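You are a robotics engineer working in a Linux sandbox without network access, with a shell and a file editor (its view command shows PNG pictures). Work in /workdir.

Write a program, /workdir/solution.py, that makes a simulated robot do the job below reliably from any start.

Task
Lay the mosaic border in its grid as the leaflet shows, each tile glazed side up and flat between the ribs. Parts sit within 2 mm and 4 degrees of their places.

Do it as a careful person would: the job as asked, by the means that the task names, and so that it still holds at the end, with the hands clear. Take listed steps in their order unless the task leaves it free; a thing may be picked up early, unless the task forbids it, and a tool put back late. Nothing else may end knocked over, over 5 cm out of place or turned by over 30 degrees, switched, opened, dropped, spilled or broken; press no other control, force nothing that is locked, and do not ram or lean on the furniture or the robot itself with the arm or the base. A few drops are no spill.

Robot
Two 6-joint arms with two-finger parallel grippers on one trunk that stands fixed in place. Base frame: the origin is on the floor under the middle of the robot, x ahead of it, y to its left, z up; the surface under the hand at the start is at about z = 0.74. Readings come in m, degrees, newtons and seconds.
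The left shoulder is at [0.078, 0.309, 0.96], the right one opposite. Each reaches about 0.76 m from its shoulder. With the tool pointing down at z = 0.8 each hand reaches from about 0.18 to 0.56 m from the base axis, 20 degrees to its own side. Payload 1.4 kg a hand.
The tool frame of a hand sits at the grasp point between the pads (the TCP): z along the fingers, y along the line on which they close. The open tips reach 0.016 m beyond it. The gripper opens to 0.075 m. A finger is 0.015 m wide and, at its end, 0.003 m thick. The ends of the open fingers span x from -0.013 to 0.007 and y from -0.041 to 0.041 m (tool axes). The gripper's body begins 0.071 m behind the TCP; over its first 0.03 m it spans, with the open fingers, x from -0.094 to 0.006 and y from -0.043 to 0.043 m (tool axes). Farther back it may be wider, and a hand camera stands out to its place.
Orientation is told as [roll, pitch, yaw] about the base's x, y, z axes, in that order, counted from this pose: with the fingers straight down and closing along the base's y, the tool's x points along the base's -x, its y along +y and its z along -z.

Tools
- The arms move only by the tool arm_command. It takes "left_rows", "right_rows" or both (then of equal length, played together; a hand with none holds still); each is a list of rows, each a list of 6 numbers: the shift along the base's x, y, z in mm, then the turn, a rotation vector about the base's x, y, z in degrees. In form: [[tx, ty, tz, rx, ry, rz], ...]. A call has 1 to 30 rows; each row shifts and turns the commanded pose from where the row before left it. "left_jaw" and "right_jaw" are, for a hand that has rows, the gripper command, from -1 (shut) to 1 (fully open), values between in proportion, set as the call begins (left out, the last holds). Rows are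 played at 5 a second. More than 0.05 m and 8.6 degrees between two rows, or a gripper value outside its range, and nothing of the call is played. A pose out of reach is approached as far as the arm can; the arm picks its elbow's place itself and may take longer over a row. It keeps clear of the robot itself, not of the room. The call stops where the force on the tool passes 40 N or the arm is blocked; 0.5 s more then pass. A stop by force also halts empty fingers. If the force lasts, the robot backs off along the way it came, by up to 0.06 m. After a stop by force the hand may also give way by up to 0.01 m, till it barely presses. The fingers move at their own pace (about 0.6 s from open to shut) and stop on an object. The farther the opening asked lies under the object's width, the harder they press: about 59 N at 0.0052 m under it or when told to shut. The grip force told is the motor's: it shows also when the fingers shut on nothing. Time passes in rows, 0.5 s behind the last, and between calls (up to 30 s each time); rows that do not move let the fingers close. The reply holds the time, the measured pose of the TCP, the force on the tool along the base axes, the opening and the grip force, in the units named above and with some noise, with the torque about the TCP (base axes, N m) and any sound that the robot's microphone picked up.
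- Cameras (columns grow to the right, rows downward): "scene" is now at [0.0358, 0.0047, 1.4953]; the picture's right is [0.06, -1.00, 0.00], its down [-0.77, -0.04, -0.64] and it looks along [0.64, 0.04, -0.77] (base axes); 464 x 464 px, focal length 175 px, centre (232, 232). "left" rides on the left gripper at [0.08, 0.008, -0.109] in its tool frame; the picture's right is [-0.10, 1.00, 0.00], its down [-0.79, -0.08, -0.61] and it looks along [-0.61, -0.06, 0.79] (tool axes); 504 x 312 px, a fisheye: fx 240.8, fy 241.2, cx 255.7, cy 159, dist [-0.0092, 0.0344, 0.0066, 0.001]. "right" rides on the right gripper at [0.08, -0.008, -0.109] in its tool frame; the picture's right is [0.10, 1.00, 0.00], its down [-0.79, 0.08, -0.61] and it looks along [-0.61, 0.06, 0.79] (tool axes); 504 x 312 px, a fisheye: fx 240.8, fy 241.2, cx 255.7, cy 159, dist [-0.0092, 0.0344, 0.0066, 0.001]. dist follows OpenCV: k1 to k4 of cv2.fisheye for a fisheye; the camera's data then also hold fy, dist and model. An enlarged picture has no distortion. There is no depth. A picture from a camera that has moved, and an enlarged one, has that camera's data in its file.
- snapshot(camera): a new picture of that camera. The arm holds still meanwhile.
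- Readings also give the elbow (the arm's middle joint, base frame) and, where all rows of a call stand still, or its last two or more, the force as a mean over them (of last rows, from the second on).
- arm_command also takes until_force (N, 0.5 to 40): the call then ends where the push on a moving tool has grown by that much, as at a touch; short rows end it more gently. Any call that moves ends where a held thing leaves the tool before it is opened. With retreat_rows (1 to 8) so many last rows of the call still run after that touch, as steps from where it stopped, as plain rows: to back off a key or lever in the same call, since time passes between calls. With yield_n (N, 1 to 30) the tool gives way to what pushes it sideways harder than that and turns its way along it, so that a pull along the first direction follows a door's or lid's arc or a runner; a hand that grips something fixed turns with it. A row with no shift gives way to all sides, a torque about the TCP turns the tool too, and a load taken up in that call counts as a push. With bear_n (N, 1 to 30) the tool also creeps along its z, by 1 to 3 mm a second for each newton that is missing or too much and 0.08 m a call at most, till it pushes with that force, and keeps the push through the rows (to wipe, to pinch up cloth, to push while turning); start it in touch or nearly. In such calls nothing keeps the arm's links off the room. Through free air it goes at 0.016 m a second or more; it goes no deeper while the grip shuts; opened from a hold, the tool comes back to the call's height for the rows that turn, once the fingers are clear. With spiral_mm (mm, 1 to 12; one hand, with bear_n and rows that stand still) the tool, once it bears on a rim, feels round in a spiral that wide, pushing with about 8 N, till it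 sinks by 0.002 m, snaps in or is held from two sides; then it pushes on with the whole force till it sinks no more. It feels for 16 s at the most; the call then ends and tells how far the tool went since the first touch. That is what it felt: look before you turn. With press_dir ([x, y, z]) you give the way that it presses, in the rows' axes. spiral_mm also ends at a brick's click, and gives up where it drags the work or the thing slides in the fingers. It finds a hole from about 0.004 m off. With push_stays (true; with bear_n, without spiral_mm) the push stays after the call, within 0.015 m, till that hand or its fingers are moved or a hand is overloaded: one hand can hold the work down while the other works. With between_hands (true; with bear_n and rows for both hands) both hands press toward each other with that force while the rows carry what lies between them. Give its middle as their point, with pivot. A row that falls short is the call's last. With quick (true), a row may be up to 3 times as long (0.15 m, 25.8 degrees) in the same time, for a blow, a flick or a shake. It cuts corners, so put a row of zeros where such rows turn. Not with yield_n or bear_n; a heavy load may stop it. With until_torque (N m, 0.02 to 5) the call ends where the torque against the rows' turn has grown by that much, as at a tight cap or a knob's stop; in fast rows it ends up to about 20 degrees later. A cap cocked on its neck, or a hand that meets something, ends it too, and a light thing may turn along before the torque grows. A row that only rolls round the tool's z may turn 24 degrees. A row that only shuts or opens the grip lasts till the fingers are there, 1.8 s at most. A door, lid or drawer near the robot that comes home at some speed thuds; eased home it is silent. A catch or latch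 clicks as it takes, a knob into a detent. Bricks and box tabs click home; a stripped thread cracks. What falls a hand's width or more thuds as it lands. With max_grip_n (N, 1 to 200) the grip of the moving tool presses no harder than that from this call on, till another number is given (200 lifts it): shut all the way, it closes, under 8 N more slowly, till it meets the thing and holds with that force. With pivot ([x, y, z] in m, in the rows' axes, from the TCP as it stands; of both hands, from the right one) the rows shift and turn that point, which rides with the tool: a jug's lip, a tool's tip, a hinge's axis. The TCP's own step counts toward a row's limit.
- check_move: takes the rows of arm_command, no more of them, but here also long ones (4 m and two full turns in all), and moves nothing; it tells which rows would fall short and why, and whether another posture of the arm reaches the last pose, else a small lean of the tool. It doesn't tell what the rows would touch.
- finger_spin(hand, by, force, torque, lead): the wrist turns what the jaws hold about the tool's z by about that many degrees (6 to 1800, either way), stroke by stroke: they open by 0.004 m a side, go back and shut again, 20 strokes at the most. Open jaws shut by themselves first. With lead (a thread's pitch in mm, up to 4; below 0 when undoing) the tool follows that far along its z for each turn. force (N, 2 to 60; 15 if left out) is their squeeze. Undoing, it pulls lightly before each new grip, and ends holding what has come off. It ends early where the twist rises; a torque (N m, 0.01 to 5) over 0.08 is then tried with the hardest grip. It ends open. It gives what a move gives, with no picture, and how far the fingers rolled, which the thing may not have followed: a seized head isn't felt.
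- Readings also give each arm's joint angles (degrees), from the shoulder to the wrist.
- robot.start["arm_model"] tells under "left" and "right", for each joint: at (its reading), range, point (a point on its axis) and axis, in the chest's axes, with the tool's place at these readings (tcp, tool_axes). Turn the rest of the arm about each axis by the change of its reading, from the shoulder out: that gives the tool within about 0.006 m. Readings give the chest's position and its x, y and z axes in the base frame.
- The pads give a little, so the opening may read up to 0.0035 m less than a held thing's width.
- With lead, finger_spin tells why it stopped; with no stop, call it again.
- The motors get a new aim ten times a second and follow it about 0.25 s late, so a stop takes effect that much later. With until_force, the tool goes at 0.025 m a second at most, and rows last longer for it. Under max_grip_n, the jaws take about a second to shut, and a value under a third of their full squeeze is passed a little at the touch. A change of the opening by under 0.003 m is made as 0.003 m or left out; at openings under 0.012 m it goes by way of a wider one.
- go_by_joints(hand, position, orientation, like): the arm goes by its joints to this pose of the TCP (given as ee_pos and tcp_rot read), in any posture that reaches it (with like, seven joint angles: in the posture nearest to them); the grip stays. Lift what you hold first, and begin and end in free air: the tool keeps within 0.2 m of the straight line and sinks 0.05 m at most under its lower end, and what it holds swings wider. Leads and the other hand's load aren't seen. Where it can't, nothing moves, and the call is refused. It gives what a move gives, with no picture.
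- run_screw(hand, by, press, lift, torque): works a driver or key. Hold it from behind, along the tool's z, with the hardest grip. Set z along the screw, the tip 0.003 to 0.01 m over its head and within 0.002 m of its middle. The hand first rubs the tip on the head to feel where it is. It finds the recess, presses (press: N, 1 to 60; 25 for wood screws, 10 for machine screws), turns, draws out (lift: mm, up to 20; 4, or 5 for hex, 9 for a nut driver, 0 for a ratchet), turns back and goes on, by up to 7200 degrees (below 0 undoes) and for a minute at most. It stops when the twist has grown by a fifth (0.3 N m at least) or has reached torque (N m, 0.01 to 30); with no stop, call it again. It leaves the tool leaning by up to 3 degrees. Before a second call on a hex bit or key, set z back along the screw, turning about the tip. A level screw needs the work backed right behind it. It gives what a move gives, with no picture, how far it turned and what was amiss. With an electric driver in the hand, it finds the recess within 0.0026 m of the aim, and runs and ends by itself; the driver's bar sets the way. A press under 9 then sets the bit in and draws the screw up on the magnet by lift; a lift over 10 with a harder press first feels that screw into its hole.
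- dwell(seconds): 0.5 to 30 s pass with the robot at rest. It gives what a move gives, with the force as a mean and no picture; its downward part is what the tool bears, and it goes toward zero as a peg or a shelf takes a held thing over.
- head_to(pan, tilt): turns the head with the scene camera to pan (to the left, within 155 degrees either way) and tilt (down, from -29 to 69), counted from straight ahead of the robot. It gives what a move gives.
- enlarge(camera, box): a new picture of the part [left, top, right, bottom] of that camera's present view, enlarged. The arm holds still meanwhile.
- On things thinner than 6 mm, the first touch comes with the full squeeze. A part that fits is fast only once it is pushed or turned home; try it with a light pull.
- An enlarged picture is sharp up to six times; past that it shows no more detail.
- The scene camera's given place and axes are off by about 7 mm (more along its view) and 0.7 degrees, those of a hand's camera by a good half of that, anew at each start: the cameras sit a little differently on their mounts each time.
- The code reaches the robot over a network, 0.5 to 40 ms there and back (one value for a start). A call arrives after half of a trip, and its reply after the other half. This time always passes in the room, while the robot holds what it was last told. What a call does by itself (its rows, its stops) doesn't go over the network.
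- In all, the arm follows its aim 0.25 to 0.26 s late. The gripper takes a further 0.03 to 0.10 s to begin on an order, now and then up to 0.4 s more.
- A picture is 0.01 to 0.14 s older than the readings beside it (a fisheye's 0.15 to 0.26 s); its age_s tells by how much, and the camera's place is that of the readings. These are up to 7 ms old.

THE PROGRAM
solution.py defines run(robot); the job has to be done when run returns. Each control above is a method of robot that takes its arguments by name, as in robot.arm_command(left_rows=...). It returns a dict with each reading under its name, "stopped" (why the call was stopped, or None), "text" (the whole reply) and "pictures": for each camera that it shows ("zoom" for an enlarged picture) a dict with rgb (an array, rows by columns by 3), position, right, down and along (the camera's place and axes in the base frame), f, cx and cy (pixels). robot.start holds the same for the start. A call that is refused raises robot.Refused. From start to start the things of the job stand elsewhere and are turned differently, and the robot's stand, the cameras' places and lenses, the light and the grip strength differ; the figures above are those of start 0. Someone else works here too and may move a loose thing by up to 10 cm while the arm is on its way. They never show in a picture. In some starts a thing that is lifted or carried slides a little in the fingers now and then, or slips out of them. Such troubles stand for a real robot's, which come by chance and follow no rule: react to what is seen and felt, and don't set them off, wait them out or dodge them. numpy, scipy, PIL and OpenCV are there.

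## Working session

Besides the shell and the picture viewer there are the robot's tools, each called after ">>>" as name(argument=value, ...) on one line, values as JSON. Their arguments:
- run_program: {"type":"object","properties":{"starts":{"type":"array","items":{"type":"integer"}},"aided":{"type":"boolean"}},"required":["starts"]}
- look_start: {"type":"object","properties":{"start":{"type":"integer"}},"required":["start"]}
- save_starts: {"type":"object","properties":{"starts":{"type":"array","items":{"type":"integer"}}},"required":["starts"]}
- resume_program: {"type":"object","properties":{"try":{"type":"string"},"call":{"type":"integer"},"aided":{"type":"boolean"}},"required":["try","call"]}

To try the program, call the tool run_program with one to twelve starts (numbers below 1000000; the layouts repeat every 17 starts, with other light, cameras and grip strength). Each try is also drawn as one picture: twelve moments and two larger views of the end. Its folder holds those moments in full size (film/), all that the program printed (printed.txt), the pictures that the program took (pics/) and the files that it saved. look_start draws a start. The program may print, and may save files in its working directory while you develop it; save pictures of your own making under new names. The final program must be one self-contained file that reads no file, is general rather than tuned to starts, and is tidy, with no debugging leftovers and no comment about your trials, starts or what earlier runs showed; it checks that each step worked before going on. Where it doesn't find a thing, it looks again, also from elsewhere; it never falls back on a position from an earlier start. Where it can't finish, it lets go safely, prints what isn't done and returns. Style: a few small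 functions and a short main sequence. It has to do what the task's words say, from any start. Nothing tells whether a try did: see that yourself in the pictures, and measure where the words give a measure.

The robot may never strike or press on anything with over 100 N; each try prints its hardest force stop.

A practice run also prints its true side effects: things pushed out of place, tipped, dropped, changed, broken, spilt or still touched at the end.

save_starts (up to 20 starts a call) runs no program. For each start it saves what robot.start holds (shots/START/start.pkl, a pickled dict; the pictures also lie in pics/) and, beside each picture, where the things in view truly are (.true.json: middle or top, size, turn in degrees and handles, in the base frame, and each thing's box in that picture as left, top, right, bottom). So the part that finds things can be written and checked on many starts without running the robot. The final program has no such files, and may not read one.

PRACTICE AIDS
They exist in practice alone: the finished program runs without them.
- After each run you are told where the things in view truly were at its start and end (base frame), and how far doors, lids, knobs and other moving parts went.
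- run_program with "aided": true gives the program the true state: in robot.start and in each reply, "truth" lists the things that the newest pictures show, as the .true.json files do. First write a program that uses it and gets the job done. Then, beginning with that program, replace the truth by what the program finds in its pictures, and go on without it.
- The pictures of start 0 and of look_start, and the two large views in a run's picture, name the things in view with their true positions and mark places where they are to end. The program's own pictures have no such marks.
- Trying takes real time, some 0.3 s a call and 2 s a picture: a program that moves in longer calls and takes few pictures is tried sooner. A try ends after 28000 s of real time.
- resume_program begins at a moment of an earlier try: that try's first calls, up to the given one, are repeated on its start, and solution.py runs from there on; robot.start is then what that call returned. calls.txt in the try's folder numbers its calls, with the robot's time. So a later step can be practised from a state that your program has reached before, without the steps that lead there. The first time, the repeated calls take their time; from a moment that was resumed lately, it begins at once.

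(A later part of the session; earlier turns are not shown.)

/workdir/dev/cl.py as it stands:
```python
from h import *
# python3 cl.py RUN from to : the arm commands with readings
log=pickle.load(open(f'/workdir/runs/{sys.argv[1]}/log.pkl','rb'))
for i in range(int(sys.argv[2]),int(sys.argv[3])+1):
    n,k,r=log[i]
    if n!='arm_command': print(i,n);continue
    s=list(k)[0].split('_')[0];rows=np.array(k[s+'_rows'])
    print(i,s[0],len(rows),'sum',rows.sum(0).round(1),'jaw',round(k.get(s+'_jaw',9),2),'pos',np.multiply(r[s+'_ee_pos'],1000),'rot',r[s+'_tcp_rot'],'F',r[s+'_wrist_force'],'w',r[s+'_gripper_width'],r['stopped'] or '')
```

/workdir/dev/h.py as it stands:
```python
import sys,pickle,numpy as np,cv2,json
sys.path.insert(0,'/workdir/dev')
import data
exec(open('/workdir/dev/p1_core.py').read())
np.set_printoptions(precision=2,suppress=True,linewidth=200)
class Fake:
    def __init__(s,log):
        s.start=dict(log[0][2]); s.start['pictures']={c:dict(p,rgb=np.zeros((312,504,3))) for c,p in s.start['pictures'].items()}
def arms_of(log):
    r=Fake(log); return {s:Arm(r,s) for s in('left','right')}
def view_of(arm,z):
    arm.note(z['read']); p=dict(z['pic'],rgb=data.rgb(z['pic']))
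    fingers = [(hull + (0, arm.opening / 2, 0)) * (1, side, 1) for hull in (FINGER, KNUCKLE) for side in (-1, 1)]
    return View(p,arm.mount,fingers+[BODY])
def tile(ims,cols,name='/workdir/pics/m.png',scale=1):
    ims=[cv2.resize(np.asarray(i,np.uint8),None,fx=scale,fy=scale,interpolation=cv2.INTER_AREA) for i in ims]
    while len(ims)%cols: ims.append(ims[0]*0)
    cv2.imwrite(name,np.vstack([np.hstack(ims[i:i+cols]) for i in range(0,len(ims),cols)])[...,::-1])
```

```bash
cd /workdir/dev; cat p5_act.py; cat debug.py logger.py sab3.py mk.sh sm.sh
```

```text
# ---------------------------------------------------------------- handling tiles
# A tile is struck off the loose ones while it is handled, so that a step
# which fails leaves it missing, to be looked for afresh.

RELEASE = pose((0.8, 0, 12.5))  # from the seat; the fingertips stay above the laid tiles
HELD_SPREAD = (2, 2, 0.02, 0.05, 0.05, 1)  # a tile's height and tilt in the hand are known from touch
FLAT = (0, 0)


def pick(bench, hold):
    """Grip a tile; unless it is a stray, with the fingertips resting beside it, which fixes its height in the hand."""
    arm, tile, above = hold.arm, hold.tile, pose((0, 0, 0 if hold.tile.stray else 3))
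    bench.loose.remove(tile)

    def find(expected, spread, least):
        view = arm.look(expected[:3, 3], 22)
        place, share = view.locate(tile.edges, expected, spread, bench.boxes(arm.where()))
        DEBUG and print('   tile', untwist(inv(expected) @ place), round(share, 2), 'tips', round(inv(place)[2, 3] + 5, 1), glaze(view.colours(place, patch(tile.size))))
        if share < least:
            raise Trouble('a tile is not where it was')
        return place

    def measure():
        hand = arm.where()
        place = hand @ find(inv(hand) @ tile.pose, (3, 3, 2, 0.4, 0.4, 3), 0.45 if tile.stray else 0.58)
        tile.pose = moved(place if tile.stray else level(place), UP * (tile.pose[2, 3] - place[2, 3]))
        return inv(hand) @ (tile.pose if tile.stray else place) @ above @ hold.grip

    bench.travel(arm, moved(tile.pose @ hold.grip, 33 * UP))
    arm.jaws(hold.width + 2 * hold.play)
    arm.steer(tile.pose @ above @ hold.grip, measure, (3, hold.play / 2.5, 1.2 if tile.stray else 2, 1.5, 1.5, 1.5), 20)
    if not tile.stray:
        arm.touch_down()
        tile.pose = level(tile.pose, arm.where()[2, 3] + 5)
    arm.jaws(0)
    DEBUG and print('   width', round(arm.opening, 1), 'height', round(arm.where()[2, 3] - bench.mat[2, 3], 1))
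    if abs(arm.opening + 1 - hold.width) > 2.5:
        raise Trouble('the fingers missed a tile')
    along = apply(hold.grip @ inv(arm.where()), tile.pose[:3, 3]) * abs(pose(yaw=heading(hold.grip))[:3, 0]).round()
    bench.held, tile.pose = tile, inv(hold.grip) @ pose(along)
    if not tile.stray:
        flat = inv(arm.where()) @ level(arm.where() @ tile.pose, arm.where()[2, 3] + 5)
        tile.pose = find(flat, HELD_SPREAD, 0.4)


def put_down(bench, arm, place):
    """Set the held tile on the table by touch, and let go."""
    tile = bench.held
    bench.travel(arm, moved(place @ inv(tile.pose), 9 * UP), rest=2)
    arm.touch_down()
    DEBUG and print('   table', round(arm.where()[2, 3] - bench.mat[2, 3], 1))
    arm.jaws(arm.opening + 12)
    bench.loose.append(Tile(tile.kind, level(arm.where() @ tile.pose, bench.mat[2, 3] + TABLE_TOP + 5)))
    bench.held = None


def set_in(bench, arm, cell):
    """Bring the held tile square over its cell, guided by the ribs, and let go of it just above them."""
    tile, shifts = bench.held, [np.zeros(6)]
    goal = bench.seat(cell) @ RELEASE @ pose(yaw=90 * round(heading(tile.pose) / 90))

    def measure():
        view = arm.look(tile.pose[:3, 3] + (-8, 0, 0), 30)
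        flat, share = view.fit(tile.pose, tile.edges, tile.pose, HELD_SPREAD)
        free, better = view.locate(tile.edges, tile.pose, (2, 2, 2, 2, 2, 2))
        now = free if better > share + 0.1 else flat
        slid = abs(view.pixels(now, corners(tile.size)) - view.pixels(tile.pose, corners(tile.size))).mean(0).max()
        DEBUG and print('   held', untwist(inv(tile.pose) @ now), round(share, 2), round(slid / view.scale(now, [(0, 0, 0)]), 2))
        if share < 0.5 or slid > 0.85 * view.scale(now, [(0, 0, 0)]):
            raise Trouble('the tile slid in the fingers')
        shifts.append(untwist(inv(tile.pose) @ flat))
        held = tile.pose @ twist(np.mean(shifts, 0))
        return inv(bench.sight(arm, view, [(held, tile.size)])) @ goal @ inv(held)

    bench.travel(arm, moved(goal @ inv(tile.pose), 18 * UP))
    arm.steer(goal @ inv(tile.pose), measure, (0.5, 0.5, 1.2, 1, 1, 0.6), 10)
    arm.jaws(arm.opening + 5)
    bench.held = None


def drag(bench, top, step):
    """Press the shut fingertips on a tile's top and slide it by a step, or until it sinks."""
    margin = np.array([max(step[0], 0) + 15, step[1], 0])
    arm, target = bench.reach(top + margin, 7, range(5, FETCHING_LEAN + 1, 5), (0, 25, 50))
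    if arm is None:
        raise Trouble('a tile is out of reach')
    target = moved(target, -margin)
    bench.travel(arm, moved(target, 18 * UP))
    arm.jaws(0)
    arm.steer(target, lambda: inv(arm.where()) @ target, (3, 2, 3, 3, 3, 3), 0)
    arm.touch_down(firmness=6.5)
    start, length = arm.read, np.linalg.norm(step)
    for asked in range(3, int(length) + 16, 3):
        arm.shift(3 * step / length, speed=1.5, rest=2)
        gone = gap(start, arm.read)
        if not asked - 18 < gone[:3] @ step / length < length or gone[2] < -1.2:
            break
    DEBUG and print('DRAG', step, gone[:3], gap(target, arm.where())[:3])


def rib_under(bench, tile, cell):
    """The side of its cell on whose rib a tile rests, as x and y: FLAT if it lies between the ribs, None if it is not there."""
    top = apply(bench.seat(cell), 5 * UP)
    arm, view = bench.look_at(top, 35, leans=(35, 40, 30))
    if arm is None:
        raise Trouble('a cell is out of reach')
    hand = bench.sight(arm, view, [(inv(arm.where()) @ bench.seat(cell), tile.size)])
    view, (pitch, roll) = arm.look(apply(inv(hand), top), 18), np.degrees(RIB_HEIGHT / tile.size[:2])
    shares = {}
    for x, y in product((0, -1, 1), repeat=2):
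        rest = twist((2.2 * x, 2.2 * y, RIB_HEIGHT / 2 * (abs(x) + abs(y)), roll * y * (not x), -pitch * x * (not y), 0))
        rest = inv(hand) @ bench.seat(cell) @ rest
        shares[x, y] = view.fit(rest, tile.rim, rest, (0.7, 0.7, 0.5, 0.7, 0.7, 0.7), reaches=(1.5, 1, 0.8))[1]
    side = max(shares, key=lambda side: shares[side] - 0.18 * any(side))
    DEBUG and print('LAID', cell, side, round(shares[0, 0], 2), round(max(list(shares.values())[1:]), 2), TRUTH(bench.seat(cell)))
    return side if shares[side] > 0.65 else None


def ease_in(bench, tile, cell):
    """Count a tile as laid once it lies flat in its cell; while it rests on a rib, slide it off."""
    for _ in range(4):
        side = rib_under(bench, tile, cell)
        if side is None:
            raise Trouble('a tile is not in its cell')
        if side == FLAT:
            bench.laid[cell] = tile
            return
        drag(bench, apply(bench.seat(cell), 7 * UP), bench.grid[:3, :2] @ side * -4)
    raise Trouble('a tile does not go into its cell')


def let_go(bench):
    """Leave the working hand empty: a tile that it still holds goes on the table."""
    arm = bench.out[0]
    arm.follow([], rest=3)
    if bench.held and arm.opening > 15:
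        place = next(table_places(bench, arm, inv(bench.held.pose)), None)
        if place is None:
            raise Trouble('there is no room on the table')
        put_down(bench, arm, place)
    else:
        bench.held = None
        arm.jaws(arm.opening + 8)


# ---------------------------------------------------------------- the job

def advance(bench, cell, kind):
    """Do the next thing that this cell needs. Stray tiles are first cleared away to the table."""
    seat, strays = bench.seat(cell), [tile for tile in bench.loose if tile.stray]
    tiles = sorted(strays or (tile for tile in bench.loose if tile.kind == kind), key=lambda tile: apart(tile.pose, seat))
    over_cell = tiles[0].kind == kind and apart(tiles[0].pose, seat) < 6
    if over_cell and rib_under(bench, tiles[0], cell) == FLAT:
        bench.loose.remove(tiles[0])
        bench.laid[cell] = tiles[0]
        return
    for tile in tiles:
        if not tile.stray and (hold := direct(bench, tile, cell)):
            DEBUG and print('PLAN', cell, kind, 'direct', hold.arm.side, untwist(tile.pose @ hold.grip))
            pick(bench, hold)
            set_in(bench, hold.arm, cell)
            return ease_in(bench, tile, cell)
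    for tile in tiles:
        if plan := by_way_of_table(bench, tile, None if tile.stray else cell):
            DEBUG and print('PLAN', cell, kind, 'table', plan[0].arm.side, untwist(tile.pose @ plan[0].grip), untwist(plan[0].grip)[2])
            pick(bench, plan[0])
            return put_down(bench, plan[0].arm, plan[1])
    tile = tiles[0]
    bench.loose.remove(tile)
    if over_cell:
        return ease_in(bench, tile, cell)
    if (step := way_out(bench, tile)) is not None:
        drag(bench, apply(tile.pose, 5 * UP), step)
    raise Trouble('a tile could not be gripped where it lay')


def lay(bench, cell, kinds):
    """Get a tile of the right kind into the cell, if there is one, taking stock afresh after every mishap."""
    upset = False
    for _ in range(16):
        if cell in bench.laid:
            return
        try:
            if bench.grid_moved:
                bench.follow_grid()
            if upset:
                let_go(bench)
            if upset or not bench.has(kinds[cell]):
                bench.search(kinds)
            if not bench.has(kinds[cell]):
                return
            upset = False
            advance(bench, cell, kinds[cell])
        except Trouble as trouble:
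            print(f'Cell {cell + 1}: {trouble}')
            upset = True
    if cell not in bench.laid:
        raise Trouble(f'cell {cell + 1} could not be filled')


def withdraw(bench):
    """Let go and take the hands clear."""
    for _ in range(3):
        try:
            let_go(bench)
            for arm in bench.out[:]:
                bench.park(arm)
            return
        except Trouble as trouble:
            print('While withdrawing:', trouble)


def run(robot):
    bench = Bench(robot)
    try:
        for arm in bench.arms:
            bench.calibrate(arm)
        kinds = bench.read_leaflet()
        DEBUG and print('LEAFLET', ''.join(c[0] if c != 'black' else 'k' for _, c in kinds) == 'yrgbrykggbrykry')
        bench.survey()
        DEBUG and print('TILES', len(bench.loose), Counter(kinds) - bench.stock())
        bench.search(kinds)
        for _ in range(2):
            if len(bench.laid) < len(CELLS):
                for cell in range(len(CELLS)):
                    lay(bench, cell, kinds)
                bench.review()
    except (Trouble, robot.Refused) as trouble:
        print('Stopped:', trouble)
    withdraw(bench)
    empty = [cell + 1 for cell in range(len(CELLS)) if cell not in bench.laid]
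    print(f'Not done: cells {empty}, counted from the back left.' if empty else 'The border is laid.')
DEBUG=1
import builtins as _b
np.set_printoptions(precision=2,suppress=True,linewidth=200)
def print(*a):
    with open('debug.txt','a') as f: _b.print(len(_L[0].log)-1,*a,file=f)
    if str(a[0])[:1].isupper() and str(a[0]).split()[0] not in('PLAN','LAID','INSPECT','DRAG','Cell','SABOTAGE'): _b.print(*a)
def TRUTH(seat):
    tr=[q for q in _L[0].log[-1][2].get('truth',[]) if 'tile' in q['name']]
    if not tr: return ''
    q=min(tr,key=lambda q:np.linalg.norm(np.multiply(q['centre'],1000)-seat[:3,3]))
    return 'truth',q['centre'],q['yaw'],q['tilt']
import pickle as _pk
class Logged:
    def __init__(s,robot):
        s._r=robot; s.start=robot.start; s.Refused=robot.Refused; s.log=[('start',{},s._strip(robot.start))]
    def _strip(s,r):
        o={k:v for k,v in r.items() if k!='pictures'}
        o['pictures']={c:{k:v for k,v in p.items() if k!='rgb'} for c,p in r.get('pictures',{}).items()}
        return o
    def __getattr__(s,n):
        f=getattr(s._r,n)
        def g(**k):
            try: r=f(**k)
            except s.Refused as e:
                s.log.append((n,k,{'refused':str(e)})); raise
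            s.log.append((n,k,s._strip(r))); return r
        return g
    def save(s): _pk.dump(s.log,open('log.pkl','wb'));_pk.dump(_fits,open('fits.pkl','wb'))
_run=run;_fits=[];_fit=View.fit;_L=[]
def _logged_fit(self,T,model,prior,spread,screens=(),**k):
    r=_fit(self,T,model,prior,spread,screens,**k)
    rows,spot,normal=self.edges(r[0],model,screens)
    _fits.append(dict(call=len(_L[0].log)-1,T=r[0],start=T,prior=prior,spread=spread,screens=list(screens),share=r[1],spot=spot.astype(np.float32),name=model.__name__,size=getattr(getattr(model,'__self__',None),'size',None),to_camera=self.to_camera))
    return r
View.fit=_logged_fit
def run(robot):
    L=Logged(robot);_L.append(L)
    try: _run(L)
    finally: L.save()
# drop tiles on purpose somewhere along the carry, and set some in off-centre
_set_in=set_in;_done=set();_rng=np.random.default_rng(11)
def set_in(bench,arm,cell):
    global RELEASE
    if not _done: _rng.random(int(abs(bench.mat[1,3])*7))
    first=cell not in _done;_done.add(cell);RELEASE=pose((0.8,0,12.5))
    if first and _rng.random()<0.6:
        tile=bench.held;goal=bench.seat(cell)@RELEASE@pose(yaw=90*round(heading(tile.pose)/90));end=moved(goal@inv(tile.pose),18*UP)
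        bench.rise(arm);here=arm.where();f=min(1,_rng.uniform(0.15,1.15))
        bench.travel(arm,moved(here,f*gap(here,end)));arm.jaws(arm.opening+6);arm.jaws(0)
        arm.look((0,0,0),30);print('SABOTAGE drop',cell,round(f,2),TRUTH(arm.where()))
        raise Trouble('dropped')
    if first and _rng.random()<0.6:
        a=np.radians(45*_rng.choice([0,0,0,1,7,2,6,4]));r=_rng.uniform(2.1,2.8);RELEASE=pose((r*np.cos(a),r*np.sin(a),12.5),_rng.normal());print('SABOTAGE off',cell,RELEASE[:2,3])
    _set_in(bench,arm,cell)
cd /workdir/dev && cat p1_core.py p2_find.py p3_bench.py p4_plan.py p5_act.py debug.py $1 logger.py > ../solution.py && python3 -c "import ast;ast.parse(open('/workdir/solution.py').read())"
for r in "$@"; do echo $r; grep -E "^[0-9]+ (SABO|LAID|INSPECT|DRAG|Cell|PLAN.*table|Stop|While|Not|REVIEW)" /workdir/runs/$r/debug.txt | sed "s/SABOTAGE/S/;s/, /,/g;s/'truth',//;s/'//g;s/  */ /g" | cut -c1-170; done
```

```bash
cd /workdir/dev; sed -n 278,325p p1_core.py; bash sm.sh 031_start320 | tail -70
```

```text
    def edge_energy(self, blur):
        """Per pixel, the direction of edges (as a tensor) with their strength levelled, blurred."""
        dx, dy = (cv2.Sobel(self.tone, cv2.CV_32F, *order) / 8 for order in ((1, 0), (0, 1)))
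        xx, xy, yy = (cv2.GaussianBlur(v.sum(2), (0, 0), 1) for v in (dx * dx, dx * dy, dy * dy))
        tensor = np.dstack([xx - yy, 2 * xy]) * (self.free / (xx + yy + 0.02))[..., None]
        return cv2.GaussianBlur(tensor, (0, 0), max(blur, 0.5))

    def search(self, T, model, spread, screens=()):
        """The pose near T, within spread (its own axes), whose edges best follow the picture's."""
        rows, _, _ = self.edges(T, model, screens)
        if len(rows) < 12:
            return T
        rows, extent = rows[::1 + len(rows) // 150], max(spread[:2])

        def score(tries, width):
            poses = T @ twist(tries)
            spot = self.pixels(poses, rows[:, :3])
            way = unit(self.pixels(poses, rows[:, :3] + rows[:, 3:6]) - spot)
            energy = self.at(self.edge_energy(width * extent * self.scale(T, rows[:, :3])), spot)
            follows = energy[..., 0] * (way[..., 1] ** 2 - way[..., 0] ** 2) - energy[..., 1] * 2 * way.prod(-1)
            total = follows @ rows[:, 9]
            return total / max(total.max(), 1e-6) - 0.004 * ((tries / spread) ** 2).sum(1)

        return T @ twist(evolve(score, spread, np.geomspace(max(extent / 3, 0.8), 0.4, 5) / extent, 1500))

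    def find_edges(self, rows, spot, normal, reach):
        """How far along its normal each edge lies, within reach pixels, and how clear it is."""
        steps = np.arange(-reach - 1.5, reach + 1.6, 0.5)
        sideways = normal[:, None, None, ::-1] * (-1, 1) * np.array([-3, -1.5, 0, 1.5, 3])[:, None]
        probes = spot[:, None, None] + normal[:, None, None] * steps[:, None, None] + sideways
        profile = self.at(self.tone, probes).mean(2)
        rise, steps = profile[:, 4:] - profile[:, :-4], steps[3:-3]
        contrast = np.sqrt(1.5 * rise.mean(2) ** 2 + 12 * rise.var(2))
        strength = np.where(rows[:, 6:9].any(1)[:, None], rise[..., 2] * 1.7, contrast)
        strength = strength * (self.at(self.free, probes[:, 2:-2, 2]) > 0)
        before, top, after = strength[:, :-2], strength[:, 1:-1], strength[:, 2:]
        offsets = steps + 0.25 * np.clip((before - after) / np.minimum(before - 2 * top + after, -1e-6), -1, 1)
        peaks = top * (top >= np.maximum(before, after))
        best = np.arange(len(rows)), (peaks * np.exp(-0.7 * (steps / reach) ** 2)).argmax(1)
        return offsets[best], np.clip(peaks[best] / 0.25 - 0.5, 0, 1)

    def fit(self, T, model, prior, spread, screens=(), reaches=(2, 1.2, 0.8, 0.5)):
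        """Refine T on the edges, held toward prior by spread. Returns it and the share of edges met."""
        stiffness = np.diag(np.asarray(spread, float) ** -2)
        for reach in reaches:
            rows, spot, normal = self.edges(T, model, screens)
            if len(rows) < 12:
549 INSPECT (narrow,yellow) [ 464.58 -187.44 758.75 4.91 -15.47 41.6 ] [0.17] 0.0 0.0 True ([0.505,-0.224,0.754],-91.0,0)
571 S drop 6 0.26 ([0.501,-0.177,0.763],-91.0,16)
571 Cell 7: dropped
579 INSPECT (square,black) [ 489.62 -183.55 761.16 17.44 4.98 -91.7 ] [0.99] 0.89 0.82 True ([0.501,-0.177,0.763],-91.0,16)
595 INSPECT (narrow,yellow) [ 612.86 -201.68 761.93 25.42 37.87 70.04] [0.39] 0.75 0.49 True ([0.601,-0.206,0.754],93.0,0)
703 INSPECT (narrow,yellow) [ 615.49 -217.56 761.47 -27.17 28.57 -80.41] [0.22] 0.78 0.5 True ([0.601,-0.206,0.754],93.0,0)
764 PLAN 6 (square,black) table right [ 482.41 -182.88 759.23 14.24 -5.39 -2.05] -1.0
769 Cell 7: a tile is not where it was
776 INSPECT (square,black) [ 439.95 -207.35 753.27 -0.09 -0.23 -94.08] [1.0] 0.88 0.83 False ([0.452,-0.202,0.754],-93.0,0)
786 INSPECT (narrow,yellow) [ 606.08 -165.54 758.98 -15.02 40.2 -40.38] [0.54] 0.24 0.39 True ([0.589,-0.142,0.754],-89.0,0)
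790 INSPECT (narrow,yellow) [ 589.6 -163.18 760.1 2.92 3.41 -57.96] [0.16] 0.04 0.13 True ([0.589,-0.142,0.754],-89.0,0)
882 INSPECT (narrow,yellow) [ 485.65 -185.97 763.77 -0.06 -0.35 40.41] [0.15] 0.0 0.0 True ([0.452,-0.202,0.754],-93.0,0)
890 INSPECT (narrow,yellow) [ 593.93 -164.64 763.27 0.11 0.61 -45.6 ] [0.13] 0.02 0.06 True ([0.589,-0.142,0.754],-89.0,0)
904 INSPECT (narrow,yellow) [ 614.25 -214.41 760.89 -25.13 36.23 -61.64] [0.41] 0.78 0.55 True ([0.601,-0.206,0.754],93.0,0)
934 INSPECT (narrow,yellow) [ 465.98 -171.42 763.46 -0.03 -0.85 37.28] [0.1] 0.0 0.0 True ([0.452,-0.202,0.754],-93.0,0)
998 LAID 6 (0,0) 0.92 0.56 ([0.488,-0.022,0.764],-90.0,0)
998 PLAN 7 (narrow,green) table left [580.03 301.36 748.18 -0.13 -20. -0.74] -5.0
1037 S drop 7 1 ([0.494,-0.067,0.768],-91.0,0)
1037 Cell 8: dropped
1045 INSPECT (narrow,green) [483.03 -73.52 771.53 1.3 4.12 -1.3 ] [0.94] 0.97 0.87 True ([0.494,-0.067,0.768],-91.0,0)
1072 INSPECT (narrow,yellow) [ 599.02 -164.27 762.93 0.75 -0.32 -53.94] [0.11] 0.1 0.34 True ([0.589,-0.142,0.754],-89.0,0)
1084 INSPECT (narrow,yellow) [ 605.59 -154.48 766.84 6.57 15.03 -72.1 ] [0.29] 0.22 0.27 True ([0.589,-0.142,0.754],-89.0,0)
1206 INSPECT (narrow,yellow) [ 613.98 -215.23 763.26 -21.1 27.88 -73.66] [0.38] 0.83 0.6 True ([0.601,-0.206,0.754],93.0,0)
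1216 INSPECT (narrow,yellow) [ 495.69 -190.7 761.2 9.77 -9.14 38.17] [0.03] 0.0 0.0 True ([0.515,-0.151,0.754],151.0,0)
1238 INSPECT (narrow,yellow) [ 474.33 -163.51 765.76 5.15 -17.21 39.09] [0.13] 0.0 0.0 True ([0.515,-0.151,0.754],151.0,0)
1257 PLAN 7 (narrow,green) table right [478.16 -73.33 767.87 1.13 -10.01 -1.45] -4.0
1302 LAID 7 (0,0) 0.92 0.57 ([0.488,-0.06,0.764],-90.0,0)
1302 PLAN 8 (square,green) table right [ 585.46 -212.25 748.35 0.58 -25. 2.62] -5.0
1339 S drop 8 0.43 ([0.376,0.06,0.755],90.0,27)
1339 Cell 9: dropped
1347 INSPECT (square,green) [367.06 57.44 758.2 1.49 -30.23 -0.03] [1.0] 0.78 0.73 True ([0.376,0.06,0.755],90.0,27)
1353 INSPECT (narrow,yellow) [371.22 21.88 742.68 0.04 6.67 -2.25] [0.52,0.52] 0.49 0.17 True ([0.376,0.06,0.755],90.0,27)
1363 INSPECT (narrow,yellow) [362.1 9.13 749.25 0.17 -1.43 -91.19] [0.5,0.35] 0.65 0.28 False ([0.376,0.06,0.755],90.0,27)
1425 INSPECT (narrow,yellow) [ 603.27 -186.94 757.97 13.74 16.07 -64.65] [0.25] 0.2 0.21 True ([0.589,-0.142,0.754],-89.0,0)
1467 INSPECT (narrow,yellow) [ 625.85 -183.6 746.96 -0.69 4.28 85.4 ] [0.05,0.27] 0.45 0.16 False ([0.589,-0.142,0.754],-89.0,0)
1469 INSPECT (narrow,yellow) [ 652.45 -137.03 740.63 4.19 -2.58 -90.95] [0.18,0.08] 0.78 0.29 True ([0.589,-0.142,0.754],-89.0,0)
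1493 INSPECT (narrow,yellow) [ 611.75 -183.56 741.61 1.66 4.51 0.81] [0.21,0.36] 0.02 0.0 True ([0.589,-0.142,0.754],-89.0,0)
1521 INSPECT (narrow,yellow) [ 620.44 -200.26 750.49 6.52 22.33 72.57] [0.28] 0.55 0.45 True ([0.589,-0.142,0.754],-89.0,0)
1525 INSPECT (narrow,yellow) [ 467.55 -175.98 760.54 3.4 -11.77 37.18] [0.11] 0.0 0.0 True ([0.515,-0.151,0.754],151.0,0)
1565 INSPECT (narrow,yellow) [ 600.83 -200.1 756.83 -24.5 15.15 -105.05] [0.11] 0.14 0.13 True ([0.589,-0.142,0.754],-89.0,0)
1568 PLAN 8 (square,green) table left [359.32 57.62 749.06 1.44 -5.01 0.29] -4.0
1606 LAID 8 (0,0) 0.99 0.61 ([0.438,0.207,0.764],-180.0,0)
1616 S off 9 [2.69 0. ]
1636 LAID 9 (1,0) 0.49 0.94 ([0.44,0.156,0.766],-90.0,6)
1650 DRAG [-4. 0.05 -0. ] [-4.06 -1.27 -2.21] [ -4.88 -1.12 -11.37]
1655 LAID 9 (0,0) 0.97 0.61 ([0.437,0.156,0.764],-90.0,0)
1655 PLAN 10 (narrow,red) table right [ 402.93 -145.36 749.36 0. -5. 0.04] -5.0
1686 S off 10 [-2.62 0. ]
1704 LAID 10 (-1,0) 0.51 0.95 ([0.435,0.118,0.766],-89.0,6)
1717 DRAG [ 4. -0.05 -0. ] [ 5.3 1.06 -0.98] [ 5.09 1.22 -10.32]
1722 LAID 10 (0,0) 0.94 0.65 ([0.438,0.118,0.764],-90.0,0)
1758 LAID 11 (0,0) 0.96 0.59 ([0.438,0.08,0.764],-180.0,0)
1758 PLAN 12 (narrow,black) table left [579.54 76.69 748.83 0.83 -34.99 2.62] -5.0
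1807 LAID 12 (0,0) 0.97 0.66 ([0.438,0.042,0.764],-90.0,0)
1807 PLAN 13 (square,red) table left [576.87 -11.04 747.7 -3.68 -39.89 -10.11] -5.0
1836 S drop 13 0.29 ([0.36,0.049,0.745],-90.0,0)
1836 Cell 14: dropped
1844 INSPECT (square,red) [350.86 46.6 746.87 1. -3.51 -90.16] [1.0,1.0] 0.92 0.86 False ([0.36,0.049,0.745],-90.0,0)
1905 INSPECT (narrow,yellow) [ 587.85 -163.66 755.58 10.3 24.23 -52.09] [0.35] 0.0 0.0 True ([0.589,-0.142,0.754],-89.0,0)
1937 INSPECT (narrow,yellow) [ 624.24 -189.39 748.04 -31.22 -7.11 -119.82] [0.29] 0.32 0.21 True ([0.589,-0.142,0.754],-89.0,0)
1969 INSPECT (narrow,yellow) [ 615.68 -183.64 740.32 0.14 6.14 0.41] [0.09,0.29] 0.02 0.0 True ([0.589,-0.142,0.754],-89.0,0)
1971 INSPECT (narrow,yellow) [ 649.5 -150.33 736.48 -3.15 -7.62 -101.23] [0.28,0.13] 0.52 0.18 True ([0.589,-0.142,0.754],-89.0,0)
2017 INSPECT (narrow,yellow) [ 611.15 -194.66 754.14 -19.45 36.62 -57.34] [0.48] 0.68 0.4 True ([0.589,-0.142,0.754],-89.0,0)
2059 INSPECT (narrow,yellow) [ 616.3 -220.39 753.53 -25.64 7.89 -106.17] [0.28] 0.7 0.43 True ([0.589,-0.142,0.754],-89.0,0)
2085 LAID 13 (0,0) 0.91 0.63 ([0.438,0.003,0.764],-90.0,0)
2099 S off 14 [2.32 0. ]
2117 LAID 14 (1,0) 0.49 0.95 ([0.439,-0.048,0.766],-90.0,6)
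2128 DRAG [-4. 0.05 -0. ] [-2.39 0.84 -1.23] [ -3.06 -0.1 -10.91]
2133 LAID 14 (0,0) 0.98 0.61 ([0.437,-0.048,0.764],-90.0,0)
2346 Not done: cells [6],counted from the back left.
```

```bash
cd /workdir/dev; bash sm.sh 031_start317 | tail -60
```

```text
1444 INSPECT (narrow,black) [435.86 260.06 771.76 -0.09 7.75 -0.16] [0.63] 0.05 0.04 True ([0.438,0.257,0.764],-90.0,0)
1452 INSPECT (narrow,black) [388.81 72.22 780.21 -32.07 -21.07 69.51] [0.27] 0.58 0.34 True ([0.371,0.069,0.751],2.0,90)
1454 INSPECT (narrow,black) [386.33 67.66 776.02 -34.43 -22.8 86.58] [0.54] 0.72 0.49 True ([0.371,0.069,0.751],2.0,90)
1466 INSPECT (narrow,black) [431.17 30.27 776.31 27.38 5.81 -2.61] [0.42] 0.44 0.25 True ([0.426,0.071,0.768],75.0,0)
1468 INSPECT (narrow,black) [485.63 268.23 770.69 -23.63 5.75 30.63] [0.23] 0.0 0.0 True ([0.489,0.257,0.764],-90.0,0)
1533 PLAN 13 (square,red) table left [419.2 60.28 765.46 -0.44 -5. -14.02] -4.0
1556 S off 13 [2.28 0. ]
1570 LAID 13 (1,0) 0.54 0.9 ([0.44,0.054,0.766],90.0,6)
1582 DRAG [-4. -0.04 -0. ] [-4.41 -1.18 -2.14] [ -1.55 -0.57 -11.98]
1587 LAID 13 (0,0) 0.99 0.55 ([0.437,0.054,0.764],90.0,0)
1587 PLAN 14 (square,yellow) table right [ 591.55 -104.08 747.59 0.63 -35. 2. ] -5.0
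1609 Cell 15: a tile is not where it was
1617 INSPECT (square,yellow) [323.53 -8.25 744.78 0.48 -0.72 0.43] [0.95,0.95] 1.0 0.34 False ([0.325,0.005,0.745],-90.0,0)
1626 INSPECT (narrow,black) [429.09 81.34 774.66 -1.51 1.65 0.92] [0.69] 0.53 0.33 True ([0.437,0.054,0.764],90.0,0)
1626 PLAN 14 (square,yellow) table left [423.14 81.17 771.83 -1.46 -5.01 1. ] -3.0
1637 Cell 15: the fingers missed a tile
1645 INSPECT (narrow,black) [391.73 62.05 772.67 -21.93 -25.02 88.74] [0.73] 0.68 0.38 True ([0.381,0.07,0.751],0.0,49)
1645 PLAN 14 (square,yellow) table left [383.98 62.11 763.6 1.69 -4.99 1.37] -4.0
1664 Cell 15: the fingers missed a tile
1672 INSPECT (narrow,black) [397.01 58.62 771.55 -19.67 -22.73 88.7 ] [0.69] 0.47 0.33 True ([0.381,0.07,0.751],0.0,47)
1672 PLAN 14 (square,yellow) table left [387.89 58.65 765.78 1.79 -5. 0.88] -1.0
1676 Cell 15: a tile is not where it was
1683 INSPECT (narrow,black) [398.16 59.67 762.19 5.79 11.05 88.79] [0.54] 0.7 0.33 True ([0.381,0.07,0.751],0.0,47)
1685 INSPECT (narrow,black) [391.9 61.55 772.54 -23.02 -24.91 88.36] [0.72] 0.7 0.35 True ([0.381,0.07,0.751],0.0,47)
1685 PLAN 14 (square,yellow) table left [384.16 61.58 763.33 1.01 -5. 0.93] -4.0
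1694 Cell 15: the fingers missed a tile
1702 INSPECT (narrow,black) [434.51 80.01 771.71 2.64 -11.31 1.05] [0.97] 0.58 0.28 True ([0.437,0.054,0.764],90.0,0)
1702 PLAN 14 (square,yellow) table left [426.21 79.81 772.08 2.57 -4.98 1.19] 2.0
1713 Cell 15: the fingers missed a tile
1721 INSPECT (narrow,black) [422.63 82.47 779.53 -0.37 0.43 0.57] [0.88] 0.71 0.31 True ([0.437,0.054,0.764],90.0,0)
1721 PLAN 14 (square,yellow) table left [416.52 82.38 775.57 -0.34 -5. 0.59] -4.0
1730 Cell 15: the fingers missed a tile
1738 INSPECT (narrow,black) [391.52 68.69 772.89 -21.84 -24.12 88.56] [0.66] 0.62 0.35 True ([0.381,0.07,0.751],0.0,47)
1738 PLAN 14 (square,yellow) table left [383.77 68.74 763.96 1.26 -5. 0.99] -4.0
1753 Cell 15: the fingers missed a tile
1761 INSPECT (narrow,black) [399.05 59.6 761.01 6.17 7.24 89.73] [0.67] 0.67 0.36 True ([0.381,0.07,0.751],0.0,47)
1771 DRAG [-12. 0. 0.] [-1.74 -0.85 -1.52] [ -5.39 0.02 -15.89]
1771 Cell 15: a tile could not be gripped where it lay
1779 INSPECT (narrow,black) [394.62 66.34 779.31 -24.08 -23.3 87.95] [0.62] 0.72 0.52 True ([0.38,0.07,0.751],0.0,47)
1779 PLAN 14 (square,yellow) table left [386.88 66.24 770.17 -0.53 -5. 0.12] -4.0
1805 Cell 15: the left hand did not come to rest where it should
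1812 INSPECT (narrow,black) [393.39 66.79 778.96 -23.57 -25.2 87.61] [0.62] 0.66 0.35 True ([0.38,0.07,0.751],0.0,47)
1814 INSPECT (narrow,black) [391.94 61.87 772.85 -21.93 -24.88 88.64] [0.73] 0.67 0.37 True ([0.38,0.07,0.751],0.0,47)
1814 PLAN 14 (square,yellow) table left [383.69 61.91 764.67 1.62 -4.99 1.24] -3.0
1831 Cell 15: the fingers missed a tile
1839 INSPECT (narrow,black) [428.53 80.12 772.94 -2.51 1.55 -0.85] [0.72] 0.84 0.4 True ([0.438,0.054,0.764],90.0,0)
1839 PLAN 14 (square,yellow) table left [422.61 80.16 772.1 -2.56 -4.98 -0.7 ] -1.0
1846 Cell 15: the fingers missed a tile
1854 INSPECT (narrow,black) [391.25 63.55 772.78 -24.04 -22.27 88.3 ] [0.68] 0.68 0.35 True ([0.38,0.07,0.751],0.0,47)
1854 PLAN 14 (square,yellow) table left [383.5 63.34 763.8 -1.19 -5.01 0.22] -4.0
1869 Cell 15: the fingers missed a tile
1877 INSPECT (narrow,black) [399.26 64.5 765.17 17.34 -73.21 -59.99] [0.41] 0.58 0.26 True ([0.38,0.07,0.751],0.0,47)
1879 INSPECT (narrow,black) [391.74 61.89 772.91 -22.68 -23.88 88.41] [0.69] 0.67 0.34 True ([0.38,0.07,0.751],0.0,47)
1879 PLAN 14 (square,yellow) table left [383.99 61.87 763.89 0.61 -5. 0.75] -4.0
1890 Cell 15: the fingers missed a tile
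1898 INSPECT (narrow,black) [397.44 61.45 772.29 -17.5 -22.76 88.88] [0.69] 0.67 0.33 True ([0.38,0.07,0.751],0.0,47)
1898 PLAN 14 (square,yellow) table left [391.22 61.72 764.88 3.27 -15. 0.85] -4.0
1910 Cell 15: a tile is not where it was
1910 Stopped: cell 15 could not be filled
1914 Not done: cells [13,15],counted from the back left.
```

```bash
cd /workdir/dev; bash sm.sh 031_start320 | head -40; grep -n "tile" /workdir/runs/031_start320/printed.txt | head; ls /workdir/runs/031_start320
```

```text
031_start320
73 LAID 0 (0,0) 0.97 0.69 ([0.489,0.207,0.764],-90.0,0)
89 S drop 1 0.25 ([0.435,0.342,0.754],83.0,0)
89 Cell 2: dropped
97 INSPECT (narrow,red) [430.94 340.37 754.48 0.34 1.09 -7.7 ] [0.98] 0.94 0.83 False ([0.435,0.342,0.754],83.0,0)
124 LAID 1 (0,0) 0.98 0.6 ([0.489,0.169,0.764],90.0,0)
142 S drop 2 1 ([0.492,0.128,0.768],-90.0,0)
142 Cell 3: dropped
150 INSPECT (square,green) [483.86 123.94 769.52 -0.21 0.92 -0.33] [0.97] 0.94 0.87 True ([0.492,0.128,0.768],-90.0,0)
153 LAID 2 (1,-1) 0.07 0.96 ([0.492,0.128,0.768],-90.0,0)
153 PLAN 2 (square,green) table left [483.76 117.81 765.54 4.64 -3.22 89.57] -4.0
197 LAID 2 (0,0) 0.94 0.55 ([0.488,0.131,0.764],180.0,0)
208 S off 3 [ 1.71 -1.71]
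220 LAID 3 (0,0) 0.95 0.71 ([0.488,0.093,0.764],-90.0,0)
235 S drop 4 0.77 ([0.526,0.13,0.766],90.0,33)
235 Cell 5: dropped
243 INSPECT (square,red) [520.46 126.8 764.62 26.31 25.59 86.42] [0.9] 0.86 0.82 True ([0.526,0.13,0.766],90.0,33)
243 PLAN 4 (square,red) table left [519.98 126.82 760.15 0.04 -20. -0.94] -4.0
280 LAID 4 (0,0) 0.93 0.65 ([0.488,0.054,0.764],90.0,0)
296 S drop 5 1 ([0.489,0.01,0.77],-102.0,90)
296 Cell 6: dropped
306 INSPECT (narrow,yellow) [475.92 12.46 768.27 -0. 8.54 -0.68] [0.91] 0.41 0.31 True ([0.489,0.01,0.77],-102.0,90)
309 LAID 5 (0,0) 0.1 0.25 ([0.489,0.01,0.77],-102.0,90)
309 PLAN 5 (narrow,yellow) table left [474.09 12.48 770.57 -0.17 -20. -0.66] 2.0
328 Cell 6: the fingers missed a tile
385 INSPECT (narrow,yellow) [ 590.21 -164.19 758.95 3.61 4.39 -55.29] [0.11] 0.06 0.17 True ([0.589,-0.142,0.754],-89.0,0)
447 INSPECT (narrow,yellow) [ 604.9 -201.54 737.03 -0.7 5.09 2.19] [0.27,0.59] 0.02 0.0 True ([0.601,-0.206,0.754],93.0,0)
449 INSPECT (narrow,yellow) [ 653.83 -131.18 738.08 -0.63 -4.14 -90.53] [0.21,0.06] 0.72 0.23 False ([0.589,-0.142,0.754],-89.0,0)
465 INSPECT (narrow,yellow) [605.41 5.66 779.72 -16.56 18.03 -71.8 ] [0.74,0.49] 0.34 0.12 True ([0.588,-0.004,0.754],-100.0,0)
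521 INSPECT (narrow,yellow) [ 617.18 -210.8 758.68 17.82 39.17 54.52] [0.37] 0.65 0.38 True ([0.601,-0.206,0.754],93.0,0)
533 INSPECT (narrow,yellow) [ 490.75 -206.4 760.49 0.73 -2.8 28.46] [0.14] 0.0 0.0 True ([0.505,-0.224,0.754],-91.0,0)
549 INSPECT (narrow,yellow) [ 464.58 -187.44 758.75 4.91 -15.47 41.6 ] [0.17] 0.0 0.0 True ([0.505,-0.224,0.754],-91.0,0)
571 S drop 6 0.26 ([0.501,-0.177,0.763],-91.0,16)
571 Cell 7: dropped
579 INSPECT (square,black) [ 489.62 -183.55 761.16 17.44 4.98 -91.7 ] [0.99] 0.89 0.82 True ([0.501,-0.177,0.763],-91.0,16)
595 INSPECT (narrow,yellow) [ 612.86 -201.68 761.93 25.42 37.87 70.04] [0.39] 0.75 0.49 True ([0.601,-0.206,0.754],93.0,0)
703 INSPECT (narrow,yellow) [ 615.49 -217.56 761.47 -27.17 28.57 -80.41] [0.22] 0.78 0.5 True ([0.601,-0.206,0.754],93.0,0)
764 PLAN 6 (square,black) table right [ 482.41 -182.88 759.23 14.24 -5.39 -2.05] -1.0
769 Cell 7: a tile is not where it was
776 INSPECT (square,black) [ 439.95 -207.35 753.27 -0.09 -0.23 -94.08] [1.0] 0.88 0.83 False ([0.452,-0.202,0.754],-93.0,0)
calls.txt
debug.txt
film
film.png
fits.pkl
log.pkl
pics
printed.txt
solution.py
```

```bash
cd /workdir/dev; bash sm.sh 031_start315 | tail -50
```

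```text
762 Cell 13: the fingers missed a tile
776 INSPECT (narrow,black) [424.9 40.56 771.26 6.29 0.65 -3.28] [0.86] 0.71 0.38 True ([0.438,0.08,0.764],-91.0,0)
776 PLAN 12 (narrow,black) table left [419.73 41.07 769.35 5.96 -10.16 -3.87] -2.0
785 Cell 13: the fingers missed a tile
793 INSPECT (narrow,black) [431.28 39.25 769.61 0.33 6.71 -3.16] [0.94] 0.58 0.31 True ([0.438,0.08,0.764],-91.0,0)
796 LAID 12 (0,0) 0.5 0.53 ([0.438,0.08,0.764],-91.0,0)
796 PLAN 12 (narrow,black) table left [426.43 39.51 771.19 0.01 -5. -3.17] 1.0
806 Cell 13: the fingers missed a tile
818 INSPECT (narrow,black) [429.89 39.08 769.29 -0.15 16.07 -3.52] [0.91] 0.44 0.26 True ([0.438,0.08,0.764],-91.0,0)
821 LAID 12 (0,0) 0.46 0.51 ([0.438,0.08,0.764],-91.0,0)
821 PLAN 12 (narrow,black) table left [426.89 39.28 771.19 -0.79 -4.98 -3.43] 1.0
835 Cell 13: the fingers missed a tile
845 INSPECT (narrow,black) [430.04 39. 769.78 -0.57 10.63 -3.46] [0.84] 0.84 0.35 True ([0.438,0.08,0.764],-91.0,0)
848 LAID 12 (0,0) 0.5 0.52 ([0.438,0.08,0.764],-91.0,0)
848 PLAN 12 (narrow,black) table left [425.96 39.27 771.56 -1.04 -4.97 -3.35] 1.0
856 Cell 13: the fingers missed a tile
868 INSPECT (narrow,black) [418.91 27.71 768.88 -1.59 -0.82 86.79] [0.48] 0.92 0.36 True ([0.438,0.08,0.764],-91.0,0)
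992 INSPECT (narrow,black) [429.57 38.53 768.99 0.07 15.23 -3.47] [0.89] 0.6 0.31 True ([0.438,0.08,0.764],-91.0,0)
995 LAID 12 (0,0) 0.56 0.53 ([0.438,0.08,0.764],-91.0,0)
995 PLAN 12 (narrow,black) table left [426.4 38.73 770.89 -0.54 -4.99 -3.42] 1.0
1005 Cell 13: the fingers missed a tile
1013 INSPECT (narrow,black) [423.11 41.34 777.56 4.31 2.61 -4.26] [0.85] 0.65 0.36 True ([0.438,0.08,0.764],-91.0,0)
1013 PLAN 12 (narrow,black) table left [417.28 42.06 773.85 4.01 -5.15 -4.54] -4.0
1020 Cell 13: the fingers missed a tile
1028 INSPECT (narrow,black) [426.87 40.17 773.32 9.14 -2.5 -2.85] [0.81] 0.64 0.36 True ([0.438,0.08,0.764],-91.0,0)
1028 PLAN 12 (narrow,black) table left [421.39 41.1 769.15 8.94 -10.22 -3.47] -4.0
1037 Cell 13: the fingers missed a tile
1045 INSPECT (narrow,black) [429.65 39.47 772.68 0.11 -10.12 -2.87] [0.92] 0.33 0.22 True ([0.438,0.08,0.764],-91.0,0)
1048 LAID 12 (0,0) 0.58 0.52 ([0.438,0.08,0.764],-91.0,0)
1048 PLAN 12 (narrow,black) table left [422.09 39.86 770.32 0.23 -5.01 -2.86] -1.0
1058 Cell 13: the fingers missed a tile
1066 INSPECT (narrow,black) [427.11 40.23 773.27 10.55 -2.11 -2.96] [0.82] 0.74 0.4 True ([0.438,0.08,0.764],-91.0,0)
1066 PLAN 12 (narrow,black) table left [421.68 41.27 769.16 10.32 -10.26 -3.71] -4.0
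1075 Cell 13: the fingers missed a tile
1085 INSPECT (narrow,black) [429.56 38.41 770.28 -0.02 -1.41 -3.27] [0.99] 0.55 0.33 True ([0.438,0.08,0.764],-91.0,0)
1088 LAID 12 (0,0) 0.57 0.53 ([0.438,0.08,0.764],-91.0,0)
1088 PLAN 12 (narrow,black) table left [423.16 38.77 771.12 -0.12 -5. -3.27] 1.0
1100 Cell 13: the fingers missed a tile
1108 INSPECT (narrow,black) [427.82 40.38 772.97 9.96 -2.66 -2.84] [0.82] 0.41 0.25 True ([0.438,0.08,0.764],-91.0,0)
1108 PLAN 12 (narrow,black) table left [422.33 41.37 768.8 9.77 -10.24 -3.49] -4.0
1117 Cell 13: the fingers missed a tile
1125 INSPECT (narrow,black) [427.3 40.88 773.25 9.52 -2.12 -2.84] [0.79] 0.48 0.28 True ([0.438,0.08,0.764],-91.0,0)
1125 PLAN 12 (narrow,black) table left [421.85 41.83 769.12 9.31 -10.23 -3.51] -4.0
1134 Cell 13: the fingers missed a tile
1142 INSPECT (narrow,black) [431.27 39.08 770.04 -0.28 7.01 -3.24] [0.94] 0.42 0.26 True ([0.438,0.08,0.764],-91.0,0)
1145 LAID 12 (0,0) 0.5 0.52 ([0.438,0.08,0.764],-91.0,0)
1145 PLAN 12 (narrow,black) table left [426.35 39.37 770.65 -0.61 -4.99 -3.2 ] 0.0
1155 Cell 13: the fingers missed a tile
1155 Stopped: cell 13 could not be filled
1159 Not done: cells [13,14,15],counted from the back left.
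```

```bash
cd /workdir/dev; bash sm.sh 031_start315 | grep -n "S \|Cell" | head -30;  bash sm.sh 031_start315 | awk '$1>600 && $1<770'; cat ov.py; python3 cl.py 031_start320 305 335
```

```text
2:63 S drop 0 0.25 ([0.437,0.275,0.754],-92.0,0)
3:63 Cell 1: dropped
6:108 S drop 1 1 ([0.489,0.171,0.768],-90.0,28)
7:108 Cell 2: dropped
12:165 S off 2 [ 1.71 -1.71]
16:215 S drop 3 0.77 ([0.498,0.141,0.774],88.0,0)
17:215 Cell 4: dropped
21:283 S drop 4 1 ([0.489,0.052,0.766],-179.0,6)
22:283 Cell 5: dropped
27:359 S drop 5 0.26 ([0.421,-0.16,0.754],-142.0,0)
28:359 Cell 6: dropped
32:425 S drop 6 1 ([0.488,-0.022,0.764],-90.0,0)
33:425 Cell 7: dropped
37:471 S drop 7 0.43 ([0.377,-0.001,0.755],-94.0,27)
38:471 Cell 8: dropped
43:556 S off 8 [2.69 0. ]
45:585 S off 9 [-2.62 0. ]
53:711 Cell 13: a tile is not where it was
55:733 S drop 12 0.29 ([0.525,0.113,0.767],-89.0,36)
56:733 Cell 13: dropped
60:762 Cell 13: the fingers missed a tile
63:785 Cell 13: the fingers missed a tile
67:806 Cell 13: the fingers missed a tile
71:835 Cell 13: the fingers missed a tile
75:856 Cell 13: the fingers missed a tile
80:1005 Cell 13: the fingers missed a tile
83:1020 Cell 13: the fingers missed a tile
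86:1037 Cell 13: the fingers missed a tile
90:1058 Cell 13: the fingers missed a tile
93:1075 Cell 13: the fingers missed a tile
601 LAID 9 (-1,0) 0.47 0.93 ([0.435,0.156,0.766],-89.0,6)
615 DRAG [ 3.99 -0.21 -0. ] [3.39 1.34 0.35] [ 2.78 1.33 -8.83]
620 LAID 9 (0,0) 0.98 0.6 ([0.438,0.156,0.764],-90.0,0)
620 PLAN 10 (narrow,red) table right [ 399.47 -164.04 748.04 1.5 -4.85 34.32] -5.0
672 LAID 10 (0,0) 0.94 0.59 ([0.437,0.118,0.764],-90.0,0)
705 LAID 11 (0,0) 0.99 0.57 ([0.438,0.08,0.764],-91.0,0)
705 PLAN 12 (narrow,black) table left [584.92 72.21 748.97 0.73 -34.99 2.32] -5.0
711 Cell 13: a tile is not where it was
719 INSPECT (narrow,black) [566.2 133.9 753.08 0.05 0.34 0.64] [0.97] 0.83 0.7 False ([0.565,0.144,0.754],-86.0,0)
733 S drop 12 0.29 ([0.525,0.113,0.767],-89.0,36)
733 Cell 13: dropped
747 INSPECT (narrow,black) [430.92 39.64 770.72 -0.37 7.75 -3.29] [0.92] 0.64 0.33 True ([0.438,0.08,0.764],-91.0,0)
750 LAID 12 (0,0) 0.51 0.54 ([0.438,0.08,0.764],-91.0,0)
750 PLAN 12 (narrow,black) table left [426.14 39.92 771.37 -0.73 -4.98 -3.23] 0.0
762 Cell 13: the fingers missed a tile
from h import *
run=sys.argv[1];log,zs=data.load(run);fits=pickle.load(open(f'/workdir/runs/{run}/fits.pkl','rb'))
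byc={z['call']:z for z in zs}
if len(sys.argv)==2:
    for z in zs: print(z['call'],z['side'],[(f['name'],round(f['share'],2)) for f in fits if f['call']==z['call']])
    sys.exit()
ims=[];sc=float(sys.argv[3])
for c in map(int,sys.argv[4:]):
    c=max(k for k in byc if k<=c)
    im=cv2.resize((255*(data.rgb(byc[c]['pic'])/255)**0.7).astype(np.uint8),None,fx=sc,fy=sc,interpolation=cv2.INTER_CUBIC)
    for f in fits:
        if f['call']==c:
            for p in f['spot']:
                x,y=((p+0.5)*sc-0.5).round().astype(int)
                if 0<=x<im.shape[1]-1 and 0<=y<im.shape[0]-1: im[y:y+1+(sc>1.4),x:x+1+(sc>1.4)]=(0,255,255) if f['size'] is not None else (255,0,255)
    cv2.putText(im,str(c)+' '+' '.join('%.2f'%f['share'] for f in fits if f['call']==c)[:40],(5,15),0,0.5,(255,255,0));ims.append(im)
tile(ims,int(sys.argv[2]))
305 r 6 sum [ 17.   16.3 -63.3   0.    0.   -0. ] jaw 9 pos [459.1  26.2 840.1] rot [1.4, -22.4, 3.3] F [-1.4, -2.7, 0.1] w 0.075 
306 enlarge
307 r 6 sum [ -6.4   1.6 -22.4   0.5 -14.9  -0.6] jaw 9 pos [453.9  28.2 819. ] rot [1.7, -37.0, 2.8] F [0.2, 0.4, 0.3] w 0.075 
308 enlarge
309 enlarge
310 r 2 sum [ 0.   0.  11.5  0.   0.   0. ] jaw 9 pos [453.9  28.1 827.4] rot [1.7, -37.0, 2.8] F [1.1, 1.0, -1.1] w 0.075 
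311 r 18 sum [-150.6 -461.7   87.1   -4.3   34.     0.2] jaw 9 pos [ 302.8 -432.   916.9] rot [-0.8, -3.5, 3.8] F [-1.5, 0.4, -0.2] w 0.075 
312 l 18 sum [ 194.5 -408.9  -93.4    0.8  -17.7   -0.7] jaw 9 pos [487.1  15.3 822.1] rot [-1.4, -18.8, -0.7] F [-1.9, 1.4, 0.1] w 0.075 
313 l 4 sum [0. 0. 0. 0. 0. 0.] jaw -0.03 pos [486.4  17.3 819.8] rot [-1.3, -18.6, -0.5] F [0.8, -1.5, 0.4] w 0.037 
314 l 10 sum [  0.1  -0.1 -13.    0.    0.   -0. ] jaw 9 pos [486.8  18.8 809.5] rot [-1.6, -18.9, -0.4] F [-1.0, 0.9, 0.4] w 0.037 
315 enlarge
316 l 11 sum [ -3.4  -0.2 -21.5   0.1   0.4  -0.7] jaw 9 pos [483.2  17.6 788.1] rot [-1.4, -18.4, -1.3] F [-0.7, -0.8, 0.3] w 0.037 
317 enlarge
318 l 11 sum [-2.9  0.8 -0.1  0.  -0.2  1. ] jaw 9 pos [479.9  18.3 787.4] rot [-1.4, -18.7, -0.4] F [-0.2, 0.1, 0.3] w 0.037 
319 enlarge
320 l 11 sum [ 0.4  3.3  0.3 -0.1 -0.  -0.7] jaw 9 pos [480.   20.8 789.4] rot [-1.8, -18.6, -0.7] F [-0.9, 0.4, 0.2] w 0.037 
321 enlarge
322 l 11 sum [ 0.6 -0.6 -0.9  0.2 -0.1  0.3] jaw 9 pos [481.8  19.8 790. ] rot [-1.7, -19.1, -0.5] F [-0.5, -0.3, 1.4] w 0.037 
323 enlarge
324 l 11 sum [-0.1 -4.4 -1.2 -0.1  0.2 -1.6] jaw 9 pos [480.9  16.4 786.1] rot [-1.3, -18.6, -2.2] F [0.4, 0.4, 1.1] w 0.037 
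325 enlarge
326 l 11 sum [ 1.3 -2.1  1.2 -0.3 -0.1 -0.4] jaw 9 pos [482.2  13.7 787.9] rot [-1.7, -18.5, -2.6] F [-0.5, -0.6, -0.2] w 0.037 
327 enlarge
328 l 4 sum [0. 0. 0. 0. 0. 0.] jaw -1.0 pos [483.6  11.  788.4] rot [-2.5, -18.9, -2.4] F [-0.2, -1.0, 0.5] w 0.0 
329 l 3 sum [0. 0. 0. 0. 0. 0.] jaw 9 pos [483.5  11.  788.3] rot [-2.5, -18.8, -2.4] F [0.6, -0.4, -0.6] w 0.0 
330 l 4 sum [0. 0. 0. 0. 0. 0.] jaw -0.79 pos [483.8  11.4 788.1] rot [-2.1, -19.1, -2.4] F [-0.3, -0.1, 0.4] w 0.008 
331 l 4 sum [ 0.   0.  35.6  0.   0.   0. ] jaw 9 pos [480.6  14.1 818.6] rot [-1.7, -18.5, -2.6] F [-0.9, 0.8, -1.3] w 0.008 
332 l 7 sum [-41.3  -4.3  81.    0.4   5.    2.9] jaw 9 pos [441.8   9.6 902.6] rot [-1.1, -13.8, 0.1] F [-1.1, 1.6, -0.9] w 0.008 
333 l 4 sum [0. 0. 0. 0. 0. 0.] jaw 1.0 pos [441.5   9.1 902.5] rot [-1.1, -13.8, 0.3] F [-1.0, 0.5, 0.2] w 0.075 
334 enlarge
335 l 4 sum [ 8.5 -9.4 -4.8  0.2 -5.  -0. ] jaw 9 pos [447.8   1.2 896.9] rot [-0.8, -18.3, -0.2] F [1.5, -1.7, 0.7] w 0.075 
```

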